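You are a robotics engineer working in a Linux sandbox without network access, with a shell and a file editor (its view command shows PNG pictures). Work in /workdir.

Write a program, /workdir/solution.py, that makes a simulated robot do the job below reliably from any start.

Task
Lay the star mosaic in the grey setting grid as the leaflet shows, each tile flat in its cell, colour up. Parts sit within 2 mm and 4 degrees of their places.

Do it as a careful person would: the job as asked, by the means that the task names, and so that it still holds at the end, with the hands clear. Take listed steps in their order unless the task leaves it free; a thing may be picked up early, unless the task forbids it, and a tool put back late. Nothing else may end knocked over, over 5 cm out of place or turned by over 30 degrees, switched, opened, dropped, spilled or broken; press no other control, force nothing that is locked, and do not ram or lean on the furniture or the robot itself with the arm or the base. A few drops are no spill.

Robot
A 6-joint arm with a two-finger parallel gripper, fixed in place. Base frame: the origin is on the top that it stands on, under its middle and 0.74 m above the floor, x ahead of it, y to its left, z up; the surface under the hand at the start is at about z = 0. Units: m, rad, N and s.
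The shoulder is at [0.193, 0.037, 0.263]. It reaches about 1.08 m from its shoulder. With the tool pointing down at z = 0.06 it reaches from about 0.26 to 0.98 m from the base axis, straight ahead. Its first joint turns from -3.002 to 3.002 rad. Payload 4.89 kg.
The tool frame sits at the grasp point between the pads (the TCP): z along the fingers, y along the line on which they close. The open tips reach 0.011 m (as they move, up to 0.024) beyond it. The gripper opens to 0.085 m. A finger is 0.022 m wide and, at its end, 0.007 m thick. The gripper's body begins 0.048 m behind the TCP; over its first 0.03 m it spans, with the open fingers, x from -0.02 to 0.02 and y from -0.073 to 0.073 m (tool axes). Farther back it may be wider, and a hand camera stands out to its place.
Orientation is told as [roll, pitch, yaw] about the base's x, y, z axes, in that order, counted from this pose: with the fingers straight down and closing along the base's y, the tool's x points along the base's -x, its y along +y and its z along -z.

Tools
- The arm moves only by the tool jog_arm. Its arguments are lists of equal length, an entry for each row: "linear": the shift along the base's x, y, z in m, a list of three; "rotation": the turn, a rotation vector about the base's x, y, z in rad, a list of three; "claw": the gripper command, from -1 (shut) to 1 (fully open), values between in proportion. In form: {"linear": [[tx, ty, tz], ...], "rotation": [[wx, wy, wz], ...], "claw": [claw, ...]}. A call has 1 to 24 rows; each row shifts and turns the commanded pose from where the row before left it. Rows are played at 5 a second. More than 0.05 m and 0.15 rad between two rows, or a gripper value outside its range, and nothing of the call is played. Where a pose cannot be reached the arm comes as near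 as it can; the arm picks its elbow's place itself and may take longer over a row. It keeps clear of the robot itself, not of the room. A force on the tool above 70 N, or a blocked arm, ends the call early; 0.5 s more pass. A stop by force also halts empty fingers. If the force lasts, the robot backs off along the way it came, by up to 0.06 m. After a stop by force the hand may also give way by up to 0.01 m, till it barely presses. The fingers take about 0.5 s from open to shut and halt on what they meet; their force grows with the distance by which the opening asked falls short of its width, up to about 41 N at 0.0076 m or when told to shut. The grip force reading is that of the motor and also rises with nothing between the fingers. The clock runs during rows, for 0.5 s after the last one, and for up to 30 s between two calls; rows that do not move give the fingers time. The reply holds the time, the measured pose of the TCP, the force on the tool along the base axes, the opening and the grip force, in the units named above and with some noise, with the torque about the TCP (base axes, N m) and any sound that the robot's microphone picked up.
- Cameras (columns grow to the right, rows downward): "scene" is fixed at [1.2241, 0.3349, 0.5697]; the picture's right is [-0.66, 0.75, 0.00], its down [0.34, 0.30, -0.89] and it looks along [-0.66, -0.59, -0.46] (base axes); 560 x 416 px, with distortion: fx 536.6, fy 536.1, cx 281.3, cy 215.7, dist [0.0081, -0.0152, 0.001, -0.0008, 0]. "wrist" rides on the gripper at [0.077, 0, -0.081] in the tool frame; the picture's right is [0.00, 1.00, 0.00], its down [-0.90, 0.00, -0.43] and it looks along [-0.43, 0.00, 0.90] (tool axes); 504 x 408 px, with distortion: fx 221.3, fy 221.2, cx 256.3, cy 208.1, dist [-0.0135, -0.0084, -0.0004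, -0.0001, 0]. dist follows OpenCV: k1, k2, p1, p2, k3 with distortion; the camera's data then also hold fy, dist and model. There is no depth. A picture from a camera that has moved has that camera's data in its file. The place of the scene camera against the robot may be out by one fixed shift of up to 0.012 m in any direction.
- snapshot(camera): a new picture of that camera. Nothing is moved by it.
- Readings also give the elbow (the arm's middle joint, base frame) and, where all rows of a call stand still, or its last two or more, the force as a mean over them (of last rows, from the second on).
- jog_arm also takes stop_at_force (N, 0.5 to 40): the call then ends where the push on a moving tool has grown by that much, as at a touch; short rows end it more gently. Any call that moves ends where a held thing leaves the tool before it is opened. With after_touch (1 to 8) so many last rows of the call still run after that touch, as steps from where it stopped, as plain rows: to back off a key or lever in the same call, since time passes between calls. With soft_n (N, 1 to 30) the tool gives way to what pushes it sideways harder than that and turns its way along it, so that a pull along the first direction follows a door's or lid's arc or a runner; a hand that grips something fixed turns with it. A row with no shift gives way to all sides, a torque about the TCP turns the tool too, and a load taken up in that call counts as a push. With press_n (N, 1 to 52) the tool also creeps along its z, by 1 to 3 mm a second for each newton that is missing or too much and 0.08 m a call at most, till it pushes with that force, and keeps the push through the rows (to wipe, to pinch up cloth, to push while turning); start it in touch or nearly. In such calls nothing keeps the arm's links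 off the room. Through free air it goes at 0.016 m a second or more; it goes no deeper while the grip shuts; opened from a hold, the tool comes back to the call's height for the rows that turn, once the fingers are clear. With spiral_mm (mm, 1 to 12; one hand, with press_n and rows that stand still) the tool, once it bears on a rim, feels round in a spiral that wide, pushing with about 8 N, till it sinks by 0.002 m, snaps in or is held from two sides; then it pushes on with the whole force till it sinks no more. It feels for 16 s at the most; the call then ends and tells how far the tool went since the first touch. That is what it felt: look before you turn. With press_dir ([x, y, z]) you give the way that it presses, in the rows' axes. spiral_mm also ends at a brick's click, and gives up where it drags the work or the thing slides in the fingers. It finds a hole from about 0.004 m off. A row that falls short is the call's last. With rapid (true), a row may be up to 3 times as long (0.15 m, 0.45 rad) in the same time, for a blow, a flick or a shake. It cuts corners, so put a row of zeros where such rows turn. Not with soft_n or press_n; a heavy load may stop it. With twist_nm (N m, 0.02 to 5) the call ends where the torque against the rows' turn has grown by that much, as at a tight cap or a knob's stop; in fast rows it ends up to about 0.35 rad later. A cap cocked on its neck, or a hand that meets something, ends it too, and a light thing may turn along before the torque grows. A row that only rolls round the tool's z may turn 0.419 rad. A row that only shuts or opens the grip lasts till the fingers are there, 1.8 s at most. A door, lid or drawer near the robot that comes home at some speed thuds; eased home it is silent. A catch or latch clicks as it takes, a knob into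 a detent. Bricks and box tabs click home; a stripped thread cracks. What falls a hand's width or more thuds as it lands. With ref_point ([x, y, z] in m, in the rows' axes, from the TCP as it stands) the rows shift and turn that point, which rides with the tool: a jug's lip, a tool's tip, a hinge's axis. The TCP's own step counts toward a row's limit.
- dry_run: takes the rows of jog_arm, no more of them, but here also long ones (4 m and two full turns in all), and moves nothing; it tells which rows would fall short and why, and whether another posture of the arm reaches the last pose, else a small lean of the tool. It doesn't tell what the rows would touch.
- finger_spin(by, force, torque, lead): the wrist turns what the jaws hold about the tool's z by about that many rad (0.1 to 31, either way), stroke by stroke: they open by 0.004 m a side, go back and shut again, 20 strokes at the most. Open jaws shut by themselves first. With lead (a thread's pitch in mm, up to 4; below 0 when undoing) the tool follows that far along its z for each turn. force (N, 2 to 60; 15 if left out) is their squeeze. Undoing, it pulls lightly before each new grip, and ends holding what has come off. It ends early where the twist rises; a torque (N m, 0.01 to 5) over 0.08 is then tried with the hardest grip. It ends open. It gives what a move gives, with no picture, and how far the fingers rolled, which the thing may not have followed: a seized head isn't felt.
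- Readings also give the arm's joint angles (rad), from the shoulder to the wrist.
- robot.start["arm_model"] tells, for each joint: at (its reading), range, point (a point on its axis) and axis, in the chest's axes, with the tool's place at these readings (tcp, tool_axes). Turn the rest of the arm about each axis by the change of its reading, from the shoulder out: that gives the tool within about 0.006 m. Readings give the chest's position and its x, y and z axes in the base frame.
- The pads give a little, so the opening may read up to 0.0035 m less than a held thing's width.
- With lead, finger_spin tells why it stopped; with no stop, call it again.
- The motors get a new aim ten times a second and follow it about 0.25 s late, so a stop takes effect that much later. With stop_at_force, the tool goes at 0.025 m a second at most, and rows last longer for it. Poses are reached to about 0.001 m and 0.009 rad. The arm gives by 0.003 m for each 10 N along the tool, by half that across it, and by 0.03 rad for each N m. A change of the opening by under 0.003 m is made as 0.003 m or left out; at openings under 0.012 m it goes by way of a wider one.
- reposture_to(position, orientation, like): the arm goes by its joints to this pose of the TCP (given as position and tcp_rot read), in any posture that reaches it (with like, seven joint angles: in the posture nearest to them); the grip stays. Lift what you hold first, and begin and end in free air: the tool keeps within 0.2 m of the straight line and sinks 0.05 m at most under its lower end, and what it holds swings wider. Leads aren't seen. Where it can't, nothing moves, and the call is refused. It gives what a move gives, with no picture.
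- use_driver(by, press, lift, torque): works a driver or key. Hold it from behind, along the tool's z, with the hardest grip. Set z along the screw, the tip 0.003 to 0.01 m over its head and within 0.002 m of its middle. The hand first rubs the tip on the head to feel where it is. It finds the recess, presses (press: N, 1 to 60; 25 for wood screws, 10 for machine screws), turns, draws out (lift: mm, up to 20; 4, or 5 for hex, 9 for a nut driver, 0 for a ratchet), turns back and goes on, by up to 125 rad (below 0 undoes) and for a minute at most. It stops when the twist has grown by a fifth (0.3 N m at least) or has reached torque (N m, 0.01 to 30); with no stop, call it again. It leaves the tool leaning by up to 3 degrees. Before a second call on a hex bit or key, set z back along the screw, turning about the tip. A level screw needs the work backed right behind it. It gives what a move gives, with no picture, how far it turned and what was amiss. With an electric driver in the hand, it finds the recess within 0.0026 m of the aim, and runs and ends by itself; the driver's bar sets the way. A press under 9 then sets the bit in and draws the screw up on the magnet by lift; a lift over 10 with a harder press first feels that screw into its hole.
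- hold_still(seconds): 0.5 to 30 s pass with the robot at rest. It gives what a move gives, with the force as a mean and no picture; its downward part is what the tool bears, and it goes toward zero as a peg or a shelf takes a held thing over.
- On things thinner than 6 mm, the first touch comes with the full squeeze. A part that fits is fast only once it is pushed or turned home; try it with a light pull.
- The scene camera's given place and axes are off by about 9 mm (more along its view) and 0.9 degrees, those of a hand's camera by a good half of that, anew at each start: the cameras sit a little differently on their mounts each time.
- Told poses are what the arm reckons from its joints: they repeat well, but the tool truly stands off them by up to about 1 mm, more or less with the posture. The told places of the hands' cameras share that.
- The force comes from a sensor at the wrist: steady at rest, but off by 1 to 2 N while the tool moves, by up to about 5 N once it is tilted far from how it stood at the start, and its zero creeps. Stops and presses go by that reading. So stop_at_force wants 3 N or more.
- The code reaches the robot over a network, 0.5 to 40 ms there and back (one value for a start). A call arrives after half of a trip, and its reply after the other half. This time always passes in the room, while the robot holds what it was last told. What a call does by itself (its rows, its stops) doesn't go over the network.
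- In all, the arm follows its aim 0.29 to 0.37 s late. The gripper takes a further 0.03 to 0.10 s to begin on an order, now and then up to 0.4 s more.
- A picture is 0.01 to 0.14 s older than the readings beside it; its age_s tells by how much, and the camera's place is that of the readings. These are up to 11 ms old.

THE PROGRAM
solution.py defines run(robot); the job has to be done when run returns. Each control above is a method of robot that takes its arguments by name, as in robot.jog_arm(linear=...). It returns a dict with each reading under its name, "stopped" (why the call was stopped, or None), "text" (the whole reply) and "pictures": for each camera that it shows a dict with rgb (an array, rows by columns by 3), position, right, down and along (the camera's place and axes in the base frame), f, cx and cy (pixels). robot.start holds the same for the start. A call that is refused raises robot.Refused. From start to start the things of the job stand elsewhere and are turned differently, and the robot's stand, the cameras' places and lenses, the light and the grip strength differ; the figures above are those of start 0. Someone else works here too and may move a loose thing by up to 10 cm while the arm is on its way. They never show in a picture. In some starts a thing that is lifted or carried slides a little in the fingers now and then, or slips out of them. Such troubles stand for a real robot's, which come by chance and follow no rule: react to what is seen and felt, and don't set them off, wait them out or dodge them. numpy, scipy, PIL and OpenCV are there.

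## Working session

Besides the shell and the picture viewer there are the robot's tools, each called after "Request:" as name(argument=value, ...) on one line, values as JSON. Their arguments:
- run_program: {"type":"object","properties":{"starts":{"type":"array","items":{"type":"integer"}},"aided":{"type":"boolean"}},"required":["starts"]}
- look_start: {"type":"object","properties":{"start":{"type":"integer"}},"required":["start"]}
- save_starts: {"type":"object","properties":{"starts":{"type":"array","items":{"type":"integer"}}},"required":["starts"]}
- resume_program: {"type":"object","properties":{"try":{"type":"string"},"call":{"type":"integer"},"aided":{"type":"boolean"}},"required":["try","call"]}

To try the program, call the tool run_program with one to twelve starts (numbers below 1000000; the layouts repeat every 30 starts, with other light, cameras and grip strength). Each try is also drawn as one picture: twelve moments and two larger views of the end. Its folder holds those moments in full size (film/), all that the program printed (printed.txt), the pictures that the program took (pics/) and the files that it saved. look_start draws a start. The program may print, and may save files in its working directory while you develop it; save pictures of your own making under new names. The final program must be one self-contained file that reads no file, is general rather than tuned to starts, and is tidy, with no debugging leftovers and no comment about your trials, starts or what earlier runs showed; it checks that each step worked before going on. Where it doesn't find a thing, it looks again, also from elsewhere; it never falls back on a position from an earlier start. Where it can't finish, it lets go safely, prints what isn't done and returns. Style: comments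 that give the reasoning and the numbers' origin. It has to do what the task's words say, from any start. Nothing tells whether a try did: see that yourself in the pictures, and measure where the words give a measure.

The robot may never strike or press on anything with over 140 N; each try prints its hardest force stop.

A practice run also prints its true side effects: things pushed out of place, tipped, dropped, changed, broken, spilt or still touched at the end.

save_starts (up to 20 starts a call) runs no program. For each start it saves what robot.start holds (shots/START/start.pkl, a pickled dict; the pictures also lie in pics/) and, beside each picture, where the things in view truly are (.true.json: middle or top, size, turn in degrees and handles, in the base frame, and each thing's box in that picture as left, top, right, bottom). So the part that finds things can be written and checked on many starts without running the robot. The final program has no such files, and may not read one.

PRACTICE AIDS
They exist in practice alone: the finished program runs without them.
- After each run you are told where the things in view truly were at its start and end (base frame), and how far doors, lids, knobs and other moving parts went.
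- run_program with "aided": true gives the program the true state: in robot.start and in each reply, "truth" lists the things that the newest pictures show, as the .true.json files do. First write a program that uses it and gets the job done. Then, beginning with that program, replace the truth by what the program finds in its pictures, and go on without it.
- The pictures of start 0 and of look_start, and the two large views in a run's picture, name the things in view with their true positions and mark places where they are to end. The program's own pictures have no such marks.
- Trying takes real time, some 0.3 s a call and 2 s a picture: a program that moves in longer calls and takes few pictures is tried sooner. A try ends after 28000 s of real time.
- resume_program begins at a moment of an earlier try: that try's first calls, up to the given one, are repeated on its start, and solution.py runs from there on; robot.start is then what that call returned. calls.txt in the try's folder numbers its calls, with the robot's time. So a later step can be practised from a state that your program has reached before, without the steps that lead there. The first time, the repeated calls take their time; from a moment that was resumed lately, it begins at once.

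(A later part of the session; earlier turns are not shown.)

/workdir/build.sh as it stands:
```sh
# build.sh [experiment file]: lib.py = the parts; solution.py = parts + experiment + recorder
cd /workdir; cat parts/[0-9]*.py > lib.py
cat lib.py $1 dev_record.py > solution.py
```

Request:
run_program(starts=[3,11,19,20,24,26,9,27,21,14])

```text
start 3: the program ran to its end; ended at 50 s after 40 calls; force stops 0; side effects: none; picture: runs/030_start3/film.png
truly, at the start (base frame, m): mosaic setting grid middle [0.411, -0.444, 0.014], turned 96.0 degrees; diamond tile middle [0.275, -0.644, 0.017], turned 92.0 degrees; diamond tile middle [0.17, -0.708, 0.017], turned 87.0 degrees; diamond tile middle [0.275, -0.772, 0.017], turned 91.0 degrees; diamond tile middle [0.132, -0.845, 0.017], turned 43.0 degrees; diamond tile middle [0.187, -0.638, 0.017], turned -158.0 degrees; diamond tile middle [0.275, -0.708, 0.017], turned 87.0 degrees; diamond tile middle [0.17, -0.772, 0.017], turned 91.0 degrees; diamond tile middle [0.328, -0.891, 0.014], turned 156.0 degrees; triangle tile middle [0.376, -0.649, 0.017], turned 92.0 degrees; triangle tile middle [0.38, -0.777, 0.017], turned 62.0 degrees; triangle tile middle [0.396, -0.87, 0.017], turned 180.0 degrees; triangle tile middle [0.249, -0.885, 0.013], turned 94.0 degrees; square tile middle [0.345, -0.029, 0.017], turned -164.0 degrees; square tile middle [0.375, -0.127, 0.017], turned 87.0 degrees; square tile middle [0.375, -0.193, 0.017], turned 91.0 degrees
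truly, at the end (base frame, m): mosaic setting grid middle [0.411, -0.444, 0.014], turned 96.0 degrees; diamond tile middle [0.275, -0.644, 0.017], turned 92.0 degrees; diamond tile middle [0.17, -0.708, 0.017], turned 87.0 degrees; diamond tile middle [0.275, -0.772, 0.017], turned 91.0 degrees; diamond tile middle [0.132, -0.845, 0.017], turned 43.0 degrees; diamond tile middle [0.187, -0.638, 0.017], turned -158.0 degrees; diamond tile middle [0.275, -0.708, 0.017], turned 87.0 degrees; diamond tile middle [0.17, -0.772, 0.017], turned 91.0 degrees; diamond tile middle [0.328, -0.891, 0.014], turned 156.0 degrees; triangle tile middle [0.376, -0.649, 0.017], turned 92.0 degrees; triangle tile middle [0.38, -0.777, 0.017], turned 62.0 degrees; triangle tile middle [0.396, -0.87, 0.017], turned 180.0 degrees; triangle tile middle [0.249, -0.885, 0.013], turned 94.0 degrees; square tile middle [0.345, -0.029, 0.017], turned -164.0 degrees; square tile middle [0.375, -0.127, 0.017], turned 87.0 degrees; square tile middle [0.375, -0.193, 0.017], turned 91.0 degrees
t 50 grid [ 0.411 -0.444  0.024] leaflet [ 0.108 -0.436  0.   ] 90 boards 2 tiles [np.int64(4), np.int64(4), np.int64(1), np.int64(4), np.int64(4)]

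start 11: the program ran to its end; ended at 91 s after 59 calls; force stops 0; side effects: none; picture: runs/030_start11/film.png
truly, at the start (base frame, m): mosaic setting grid middle [0.511, -0.332, 0.014], turned -177.0 degrees; diamond tile middle [0.936, -0.465, 0.013], turned 153.0 degrees; diamond tile middle [0.758, -0.48, 0.017], turned 177.0 degrees; diamond tile middle [0.822, -0.375, 0.017], turned -179.0 degrees; diamond tile middle [0.914, -0.293, 0.017], turned 39.0 degrees; diamond tile middle [0.694, -0.48, 0.017], turned -178.0 degrees; diamond tile middle [0.912, -0.371, 0.017], turned 78.0 degrees; diamond tile middle [0.822, -0.48, 0.017], turned -179.0 degrees; diamond tile middle [0.931, -0.214, 0.008], turned 94.0 degrees; triangle tile middle [0.712, -0.268, 0.017], turned -95.0 degrees; triangle tile middle [0.738, -0.2, 0.008], turned -117.0 degrees; triangle tile middle [0.747, -0.334, 0.017], turned 7.0 degrees; triangle tile middle [0.804, -0.222, 0.015], turned 19.0 degrees; square tile middle [0.066, -0.429, 0.015], turned -105.0 degrees; square tile middle [0.246, -0.208, 0.013], turned 31.0 degrees; square tile middle [0.104, -0.352, 0.017], turned 152.0 degrees
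truly, at the end (base frame, m): mosaic setting grid middle [0.511, -0.332, 0.014], turned -177.0 degrees; diamond tile middle [0.936, -0.465, 0.013], turned 153.0 degrees; diamond tile middle [0.758, -0.48, 0.017], turned 177.0 degrees; diamond tile middle [0.822, -0.375, 0.017], turned -179.0 degrees; diamond tile middle [0.914, -0.293, 0.017], turned 39.0 degrees; diamond tile middle [0.694, -0.48, 0.017], turned -178.0 degrees; diamond tile middle [0.912, -0.371, 0.017], turned 78.0 degrees; diamond tile middle [0.822, -0.48, 0.017], turned -179.0 degrees; diamond tile middle [0.931, -0.214, 0.008], turned 94.0 degrees; triangle tile middle [0.712, -0.268, 0.017], turned -95.0 degrees; triangle tile middle [0.738, -0.2, 0.008], turned -117.0 degrees; triangle tile middle [0.747, -0.334, 0.017], turned 7.0 degrees; triangle tile middle [0.804, -0.222, 0.015], turned 19.0 degrees; square tile middle [0.066, -0.429, 0.015], turned -105.0 degrees; square tile middle [0.246, -0.208, 0.013], turned 31.0 degrees; square tile middle [0.104, -0.352, 0.017], turned 152.0 degrees
t 91 grid [ 0.51  -0.332  0.024] leaflet [ 0.497 -0.542  0.   ] 180 boards 2 tiles [np.int64(4), np.int64(4), np.int64(4), np.int64(4), np.int64(4)]

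start 19: the program ran to its end; ended at 54 s after 41 calls; force stops 0; side effects: none; picture: runs/030_start19/film.png
truly, at the start (base frame, m): mosaic setting grid middle [0.408, -0.329, 0.014], turned 177.0 degrees; diamond tile middle [0.594, -0.375, 0.017], turned -178.0 degrees; diamond tile middle [0.658, -0.48, 0.017], turned 177.0 degrees; diamond tile middle [0.604, -0.285, 0.017], turned -169.0 degrees; diamond tile middle [0.812, -0.513, 0.017], turned -77.0 degrees; diamond tile middle [0.594, -0.48, 0.017], turned -178.0 degrees; diamond tile middle [0.694, -0.374, 0.017], turned -109.0 degrees; diamond tile middle [0.722, -0.48, 0.017], turned -179.0 degrees; diamond tile middle [0.786, -0.375, 0.017], turned 179.0 degrees; triangle tile middle [0.591, -0.21, 0.011], turned -120.0 degrees; triangle tile middle [0.663, -0.274, 0.017], turned 177.0 degrees; triangle tile middle [0.727, -0.274, 0.017], turned -179.0 degrees; triangle tile middle [0.825, -0.257, 0.017], turned 125.0 degrees; square tile middle [-0.032, -0.308, 0.015], turned 91.0 degrees; square tile middle [0.077, -0.275, 0.017], turned 177.0 degrees; square tile middle [0.143, -0.275, 0.017], turned -179.0 degrees
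truly, at the end (base frame, m): mosaic setting grid middle [0.408, -0.329, 0.014], turned 177.0 degrees; diamond tile middle [0.594, -0.375, 0.017], turned -178.0 degrees; diamond tile middle [0.658, -0.48, 0.017], turned 177.0 degrees; diamond tile middle [0.604, -0.285, 0.017], turned -169.0 degrees; diamond tile middle [0.812, -0.513, 0.017], turned -77.0 degrees; diamond tile middle [0.594, -0.48, 0.017], turned -178.0 degrees; diamond tile middle [0.694, -0.374, 0.017], turned -109.0 degrees; diamond tile middle [0.722, -0.48, 0.017], turned -179.0 degrees; diamond tile middle [0.786, -0.375, 0.017], turned 179.0 degrees; triangle tile middle [0.591, -0.21, 0.011], turned -120.0 degrees; triangle tile middle [0.663, -0.274, 0.017], turned 177.0 degrees; triangle tile middle [0.727, -0.274, 0.017], turned -179.0 degrees; triangle tile middle [0.825, -0.257, 0.017], turned 125.0 degrees; square tile middle [-0.032, -0.308, 0.015], turned 91.0 degrees; square tile middle [0.077, -0.275, 0.017], turned 177.0 degrees; square tile middle [0.143, -0.275, 0.017], turned -179.0 degrees
t 54 grid [ 0.408 -0.329  0.024] leaflet [ 0.401 -0.54   0.   ] -180 boards 2 tiles [np.int64(4), np.int64(4), np.int64(4), np.int64(4), np.int64(4)]

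start 20: the program ran to its end; ended at 49 s after 40 calls; force stops 0; side effects: none; picture: runs/030_start20/film.png
truly, at the start (base frame, m): mosaic setting grid middle [0.398, -0.296, 0.014], turned 2.0 degrees; diamond tile middle [0.597, -0.391, 0.017], turned -2.0 degrees; diamond tile middle [0.672, -0.465, 0.017], turned -4.0 degrees; diamond tile middle [0.722, -0.375, 0.017], turned -179.0 degrees; diamond tile middle [0.836, -0.496, 0.015], turned -84.0 degrees; diamond tile middle [0.595, -0.464, 0.017], turned 88.0 degrees; diamond tile middle [0.658, -0.375, 0.017], turned 177.0 degrees; diamond tile middle [0.75, -0.464, 0.017], turned 24.0 degrees; diamond tile middle [0.813, -0.371, 0.017], turned 62.0 degrees; triangle tile middle [0.586, -0.254, 0.017], turned 82.0 degrees; triangle tile middle [0.675, -0.29, 0.017], turned 161.0 degrees; triangle tile middle [0.729, -0.2, 0.008], turned -18.0 degrees; triangle tile middle [0.84, -0.294, 0.008], turned 46.0 degrees; square tile middle [-0.04, -0.358, 0.014], turned -23.0 degrees; square tile middle [0.077, -0.275, 0.017], turned 177.0 degrees; square tile middle [0.142, -0.238, 0.017], turned -13.0 degrees
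truly, at the end (base frame, m): mosaic setting grid middle [0.398, -0.296, 0.014], turned 2.0 degrees; diamond tile middle [0.597, -0.391, 0.017], turned -2.0 degrees; diamond tile middle [0.672, -0.465, 0.017], turned -4.0 degrees; diamond tile middle [0.722, -0.375, 0.017], turned -179.0 degrees; diamond tile middle [0.836, -0.496, 0.015], turned -84.0 degrees; diamond tile middle [0.595, -0.464, 0.017], turned 88.0 degrees; diamond tile middle [0.658, -0.375, 0.017], turned 177.0 degrees; diamond tile middle [0.75, -0.464, 0.017], turned 24.0 degrees; diamond tile middle [0.813, -0.371, 0.017], turned 62.0 degrees; triangle tile middle [0.586, -0.254, 0.017], turned 82.0 degrees; triangle tile middle [0.675, -0.29, 0.017], turned 161.0 degrees; triangle tile middle [0.729, -0.2, 0.008], turned -18.0 degrees; triangle tile middle [0.84, -0.294, 0.008], turned 46.0 degrees; square tile middle [-0.04, -0.358, 0.014], turned -23.0 degrees; square tile middle [0.077, -0.275, 0.017], turned 177.0 degrees; square tile middle [0.142, -0.238, 0.017], turned -13.0 degrees
t 49 grid [ 0.398 -0.296  0.023] leaflet [ 0.4  -0.54  0.  ] 180 boards 2 tiles [np.int64(4), np.int64(4), np.int64(4), np.int64(4), np.int64(4)]

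start 24: the program ran to its end; ended at 69 s after 47 calls; force stops 0; side effects: none; picture: runs/030_start24/film.png
truly, at the start (base frame, m): mosaic setting grid middle [0.538, 0.045, 0.014], turned -133.0 degrees; diamond tile middle [0.685, 0.155, 0.017], turned -133.0 degrees; diamond tile middle [0.879, 0.118, 0.014], turned -10.0 degrees; diamond tile middle [0.643, 0.357, 0.008], turned 117.0 degrees; diamond tile middle [0.919, 0.243, 0.017], turned 2.0 degrees; diamond tile middle [0.759, 0.081, 0.017], turned -133.0 degrees; diamond tile middle [0.73, 0.2, 0.017], turned -138.0 degrees; diamond tile middle [0.831, 0.202, 0.017], turned -129.0 degrees; diamond tile middle [0.798, 0.394, 0.008], turned 48.0 degrees; triangle tile middle [0.617, 0.23, 0.017], turned -133.0 degrees; triangle tile middle [0.56, 0.274, 0.008], turned 54.0 degrees; triangle tile middle [0.771, 0.257, 0.017], turned 171.0 degrees; triangle tile middle [0.732, 0.345, 0.017], turned -10.0 degrees; square tile middle [0.323, -0.37, 0.015], turned 28.0 degrees; square tile middle [0.217, -0.196, 0.017], turned 147.0 degrees; square tile middle [0.257, -0.072, 0.017], turned -15.0 degrees
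truly, at the end (base frame, m): mosaic setting grid middle [0.538, 0.045, 0.014], turned -133.0 degrees; diamond tile middle [0.685, 0.155, 0.017], turned -133.0 degrees; diamond tile middle [0.879, 0.118, 0.014], turned -10.0 degrees; diamond tile middle [0.643, 0.357, 0.008], turned 117.0 degrees; diamond tile middle [0.919, 0.243, 0.017], turned 2.0 degrees; diamond tile middle [0.759, 0.081, 0.017], turned -133.0 degrees; diamond tile middle [0.73, 0.2, 0.017], turned -138.0 degrees; diamond tile middle [0.831, 0.202, 0.017], turned -129.0 degrees; diamond tile middle [0.798, 0.394, 0.008], turned 48.0 degrees; triangle tile middle [0.617, 0.23, 0.017], turned -133.0 degrees; triangle tile middle [0.56, 0.274, 0.008], turned 54.0 degrees; triangle tile middle [0.771, 0.257, 0.017], turned 171.0 degrees; triangle tile middle [0.732, 0.345, 0.017], turned -10.0 degrees; square tile middle [0.323, -0.37, 0.015], turned 28.0 degrees; square tile middle [0.217, -0.196, 0.017], turned 147.0 degrees; square tile middle [0.257, -0.072, 0.017], turned -15.0 degrees
t 69 grid [0.537 0.043 0.023] leaflet [ 0.662 -0.102  0.   ] -136 boards 2 tiles [np.int64(4), np.int64(4), np.int64(4), np.int64(4), np.int64(4)]

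start 26: the program ran to its end; ended at 59 s after 42 calls; force stops 0; side effects: none; picture: runs/030_start26/film.png
truly, at the start (base frame, m): mosaic setting grid middle [0.328, -0.102, 0.014], turned -83.0 degrees; diamond tile middle [0.375, 0.094, 0.017], turned -88.0 degrees; diamond tile middle [0.451, 0.344, 0.008], turned -95.0 degrees; diamond tile middle [0.375, 0.222, 0.017], turned -89.0 degrees; diamond tile middle [0.48, 0.286, 0.017], turned -91.0 degrees; diamond tile middle [0.492, 0.16, 0.017], turned 102.0 degrees; diamond tile middle [0.375, 0.158, 0.017], turned -93.0 degrees; diamond tile middle [0.368, 0.312, 0.017], turned -160.0 degrees; triangle tile middle [0.29, 0.088, 0.017], turned 133.0 degrees; triangle tile middle [0.286, 0.219, 0.017], turned 5.0 degrees; square tile middle [0.274, -0.5, 0.017], turned -88.0 degrees; square tile middle [0.274, -0.433, 0.017], turned -93.0 degrees; square tile middle [0.381, -0.497, 0.017], turned -30.0 degrees; square tile middle [0.205, -0.367, 0.013], turned -108.0 degrees; border tile middle [0.511, -0.534, 0.017], turned -48.0 degrees; border tile middle [0.424, -0.43, 0.017], turned -93.0 degrees
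truly, at the end (base frame, m): mosaic setting grid middle [0.328, -0.102, 0.014], turned -83.0 degrees; diamond tile middle [0.375, 0.094, 0.017], turned -88.0 degrees; diamond tile middle [0.451, 0.344, 0.008], turned -95.0 degrees; diamond tile middle [0.375, 0.222, 0.017], turned -89.0 degrees; diamond tile middle [0.48, 0.286, 0.017], turned -91.0 degrees; diamond tile middle [0.492, 0.16, 0.017], turned 102.0 degrees; diamond tile middle [0.375, 0.158, 0.017], turned -93.0 degrees; diamond tile middle [0.215, 0.212, 0.014], turned -64.0 degrees; diamond tile middle [0.368, 0.312, 0.017], turned -160.0 degrees; triangle tile middle [0.197, 0.126, 0.008], turned 37.0 degrees; triangle tile middle [0.29, 0.088, 0.017], turned 133.0 degrees; triangle tile middle [0.286, 0.219, 0.017], turned 5.0 degrees; triangle tile middle [0.219, 0.317, 0.015], turned 111.0 degrees; square tile middle [0.274, -0.5, 0.017], turned -88.0 degrees; square tile middle [0.274, -0.433, 0.017], turned -93.0 degrees; square tile middle [0.381, -0.497, 0.017], turned -30.0 degrees
t 58 grid [ 0.328 -0.102  0.024] leaflet [ 0.54 -0.1   0.  ] -90 boards 2 tiles [np.int64(4), np.int64(4), np.int64(4), np.int64(4), np.int64(4)]

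start 9: the program ran to its end; ended at 56 s after 41 calls; force stops 0; side effects: none; picture: runs/030_start9/film.png
truly, at the start (base frame, m): mosaic setting grid middle [0.358, 0.081, 0.014], turned -46.0 degrees; diamond tile middle [0.269, 0.261, 0.017], turned -43.0 degrees; diamond tile middle [0.32, 0.401, 0.017], turned 133.0 degrees; diamond tile middle [0.179, 0.351, 0.017], turned -44.0 degrees; diamond tile middle [0.214, 0.516, 0.017], turned 72.0 degrees; diamond tile middle [0.344, 0.335, 0.017], turned -43.0 degrees; diamond tile middle [0.224, 0.306, 0.017], turned -48.0 degrees; diamond tile middle [0.253, 0.426, 0.017], turned -44.0 degrees; diamond tile middle [0.135, 0.418, 0.017], turned -93.0 degrees; triangle tile middle [0.118, 0.192, 0.014], turned -52.0 degrees; triangle tile middle [0.093, 0.254, 0.017], turned 105.0 degrees; triangle tile middle [-0.001, 0.295, 0.008], turned -124.0 degrees; triangle tile middle [0.031, 0.368, 0.012], turned 121.0 degrees; square tile middle [0.62, -0.118, 0.017], turned 98.0 degrees; square tile middle [0.6, -0.195, 0.017], turned 123.0 degrees; square tile middle [0.425, -0.135, 0.013], turned -179.0 degrees
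truly, at the end (base frame, m): mosaic setting grid middle [0.358, 0.081, 0.014], turned -46.0 degrees; diamond tile middle [0.269, 0.261, 0.017], turned -43.0 degrees; diamond tile middle [0.32, 0.401, 0.017], turned 133.0 degrees; diamond tile middle [0.179, 0.351, 0.017], turned -44.0 degrees; diamond tile middle [0.214, 0.516, 0.017], turned 72.0 degrees; diamond tile middle [0.344, 0.335, 0.017], turned -43.0 degrees; diamond tile middle [0.224, 0.306, 0.017], turned -48.0 degrees; diamond tile middle [0.253, 0.426, 0.017], turned -44.0 degrees; diamond tile middle [0.135, 0.418, 0.017], turned -93.0 degrees; triangle tile middle [0.118, 0.192, 0.014], turned -52.0 degrees; triangle tile middle [0.093, 0.254, 0.017], turned 105.0 degrees; triangle tile middle [-0.001, 0.295, 0.008], turned -124.0 degrees; triangle tile middle [0.031, 0.368, 0.012], turned 121.0 degrees; square tile middle [0.62, -0.118, 0.017], turned 98.0 degrees; square tile middle [0.6, -0.195, 0.017], turned 123.0 degrees; square tile middle [0.425, -0.135, 0.013], turned -179.0 degrees
t 56 grid [0.359 0.081 0.024] leaflet [0.52  0.241 0.   ] -45 boards 2 tiles [np.int64(4), np.int64(4), np.int64(4), np.int64(4), np.int64(4)]

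start 27: the program ran to its end; ended at 50 s after 40 calls; force stops 0; side effects: none; picture: runs/030_start27/film.png
truly, at the start (base frame, m): mosaic setting grid middle [0.403, -0.335, 0.014], turned -175.0 degrees; diamond tile middle [0.632, -0.4, 0.017], turned -87.0 degrees; diamond tile middle [0.658, -0.48, 0.017], turned 177.0 degrees; diamond tile middle [0.722, -0.375, 0.017], turned -179.0 degrees; diamond tile middle [0.839, -0.5, 0.013], turned -177.0 degrees; diamond tile middle [0.594, -0.48, 0.017], turned -178.0 degrees; diamond tile middle [0.667, -0.319, 0.017], turned 1.0 degrees; diamond tile middle [0.722, -0.48, 0.017], turned -179.0 degrees; diamond tile middle [0.786, -0.375, 0.017], turned 179.0 degrees; triangle tile middle [0.839, -0.417, 0.008], turned 15.0 degrees; triangle tile middle [0.595, -0.237, 0.017], turned 133.0 degrees; triangle tile middle [0.727, -0.257, 0.017], turned 26.0 degrees; triangle tile middle [0.84, -0.236, 0.008], turned -176.0 degrees; square tile middle [0.01, -0.275, 0.017], turned -178.0 degrees; square tile middle [0.204, -0.201, 0.008], turned 11.0 degrees; square tile middle [0.083, -0.319, 0.017], turned -93.0 degrees
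truly, at the end (base frame, m): mosaic setting grid middle [0.403, -0.335, 0.014], turned -175.0 degrees; diamond tile middle [0.632, -0.4, 0.017], turned -87.0 degrees; diamond tile middle [0.658, -0.48, 0.017], turned 177.0 degrees; diamond tile middle [0.722, -0.375, 0.017], turned -179.0 degrees; diamond tile middle [0.839, -0.5, 0.013], turned -177.0 degrees; diamond tile middle [0.594, -0.48, 0.017], turned -178.0 degrees; diamond tile middle [0.667, -0.319, 0.017], turned 1.0 degrees; diamond tile middle [0.722, -0.48, 0.017], turned -179.0 degrees; diamond tile middle [0.786, -0.375, 0.017], turned 179.0 degrees; triangle tile middle [0.839, -0.417, 0.008], turned 15.0 degrees; triangle tile middle [0.595, -0.237, 0.017], turned 133.0 degrees; triangle tile middle [0.727, -0.257, 0.017], turned 26.0 degrees; triangle tile middle [0.84, -0.236, 0.008], turned -176.0 degrees; square tile middle [0.01, -0.275, 0.017], turned -178.0 degrees; square tile middle [0.204, -0.201, 0.008], turned 11.0 degrees; square tile middle [0.083, -0.319, 0.017], turned -93.0 degrees
t 50 grid [ 0.403 -0.335  0.023] leaflet [ 0.41  -0.543  0.   ] 180 boards 2 tiles [np.int64(4), np.int64(4), np.int64(4), np.int64(4), np.int64(3)]

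start 21: the program ran to its end; ended at 54 s after 41 calls; force stops 0; side effects: none; picture: runs/030_start21/film.png
truly, at the start (base frame, m): mosaic setting grid middle [0.506, -0.377, 0.014], turned 176.0 degrees; diamond tile middle [0.712, -0.373, 0.017], turned -179.0 degrees; diamond tile middle [0.716, -0.492, 0.017], turned -121.0 degrees; diamond tile middle [0.916, -0.29, 0.017], turned 116.0 degrees; diamond tile middle [0.886, -0.48, 0.017], turned 179.0 degrees; diamond tile middle [0.763, -0.257, 0.017], turned -172.0 degrees; diamond tile middle [0.758, -0.375, 0.017], turned 177.0 degrees; diamond tile middle [0.822, -0.298, 0.017], turned 170.0 degrees; diamond tile middle [0.685, -0.234, 0.017], turned 164.0 degrees; triangle tile middle [0.931, -0.537, 0.012], turned -172.0 degrees; triangle tile middle [0.937, -0.213, 0.008], turned -42.0 degrees; triangle tile middle [0.945, -0.427, 0.008], turned 174.0 degrees; triangle tile middle [0.857, -0.2, 0.008], turned -4.0 degrees; square tile middle [0.088, -0.284, 0.017], turned 102.0 degrees; square tile middle [0.17, -0.297, 0.017], turned 93.0 degrees; square tile middle [0.278, -0.195, 0.008], turned -60.0 degrees
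truly, at the end (base frame, m): mosaic setting grid middle [0.506, -0.377, 0.014], turned 176.0 degrees; diamond tile middle [0.712, -0.373, 0.017], turned -179.0 degrees; diamond tile middle [0.716, -0.492, 0.017], turned -121.0 degrees; diamond tile middle [0.916, -0.29, 0.017], turned 116.0 degrees; diamond tile middle [0.886, -0.48, 0.017], turned 179.0 degrees; diamond tile middle [0.763, -0.257, 0.017], turned -172.0 degrees; diamond tile middle [0.758, -0.375, 0.017], turned 177.0 degrees; diamond tile middle [0.822, -0.298, 0.017], turned 170.0 degrees; diamond tile middle [0.685, -0.234, 0.017], turned 164.0 degrees; triangle tile middle [0.931, -0.537, 0.012], turned -172.0 degrees; triangle tile middle [0.937, -0.213, 0.008], turned -42.0 degrees; triangle tile middle [0.945, -0.427, 0.008], turned 174.0 degrees; triangle tile middle [0.857, -0.2, 0.008], turned -4.0 degrees; square tile middle [0.088, -0.284, 0.017], turned 102.0 degrees; square tile middle [0.17, -0.297, 0.017], turned 93.0 degrees; square tile middle [0.278, -0.195, 0.008], turned -60.0 degrees
t 54 grid [ 0.506 -0.377  0.023] leaflet [ 0.503 -0.54   0.   ] -179 boards 2 tiles [np.int64(4), np.int64(4), np.int64(3), np.int64(4), np.int64(4)]

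start 14: the program ran to its end; ended at 64 s after 45 calls; force stops 0; side effects: none; picture: runs/030_start14/film.png
truly, at the start (base frame, m): mosaic setting grid middle [0.508, -0.255, 0.014], turned 3.0 degrees; diamond tile middle [0.771, -0.424, 0.017], turned -1.0 degrees; diamond tile middle [0.76, -0.534, 0.016], turned 20.0 degrees; diamond tile middle [0.935, -0.367, 0.015], turned 82.0 degrees; diamond tile middle [0.7, -0.222, 0.015], turned -161.0 degrees; diamond tile middle [0.694, -0.48, 0.017], turned -178.0 degrees; diamond tile middle [0.801, -0.202, 0.008], turned 83.0 degrees; diamond tile middle [0.693, -0.395, 0.017], turned 51.0 degrees; diamond tile middle [0.942, -0.448, 0.013], turned 42.0 degrees; triangle tile middle [0.948, -0.294, 0.008], turned 167.0 degrees; triangle tile middle [0.703, -0.306, 0.017], turned 42.0 degrees; triangle tile middle [0.848, -0.345, 0.017], turned 8.0 degrees; triangle tile middle [0.94, -0.207, 0.008], turned 155.0 degrees; square tile middle [0.11, -0.275, 0.017], turned -178.0 degrees; square tile middle [0.188, -0.412, 0.017], turned 63.0 degrees; square tile middle [0.302, -0.284, 0.017], turned 117.0 degrees
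truly, at the end (base frame, m): mosaic setting grid middle [0.508, -0.255, 0.014], turned 3.0 degrees; diamond tile middle [0.771, -0.424, 0.017], turned -1.0 degrees; diamond tile middle [0.76, -0.534, 0.016], turned 20.0 degrees; diamond tile middle [0.935, -0.367, 0.015], turned 82.0 degrees; diamond tile middle [0.7, -0.222, 0.015], turned -161.0 degrees; diamond tile middle [0.694, -0.48, 0.017], turned -178.0 degrees; diamond tile middle [0.801, -0.202, 0.008], turned 83.0 degrees; diamond tile middle [0.693, -0.395, 0.017], turned 51.0 degrees; diamond tile middle [0.942, -0.448, 0.013], turned 42.0 degrees; triangle tile middle [0.948, -0.294, 0.008], turned 167.0 degrees; triangle tile middle [0.703, -0.306, 0.017], turned 42.0 degrees; triangle tile middle [0.848, -0.345, 0.017], turned 8.0 degrees; triangle tile middle [0.94, -0.207, 0.008], turned 155.0 degrees; square tile middle [0.11, -0.275, 0.017], turned -178.0 degrees; square tile middle [0.188, -0.412, 0.017], turned 63.0 degrees; square tile middle [0.302, -0.284, 0.017], turned 117.0 degrees
t 64 grid [ 0.508 -0.255  0.023] leaflet [ 0.5   -0.541  0.   ] -180 boards 2 tiles [np.int64(3), np.int64(4), 0, np.int64(4), np.int64(3)]
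```

```bash
cd /workdir; sh build.sh; python -c "import solution"; cp -r parts parts_031
```

```text
(no output)
```

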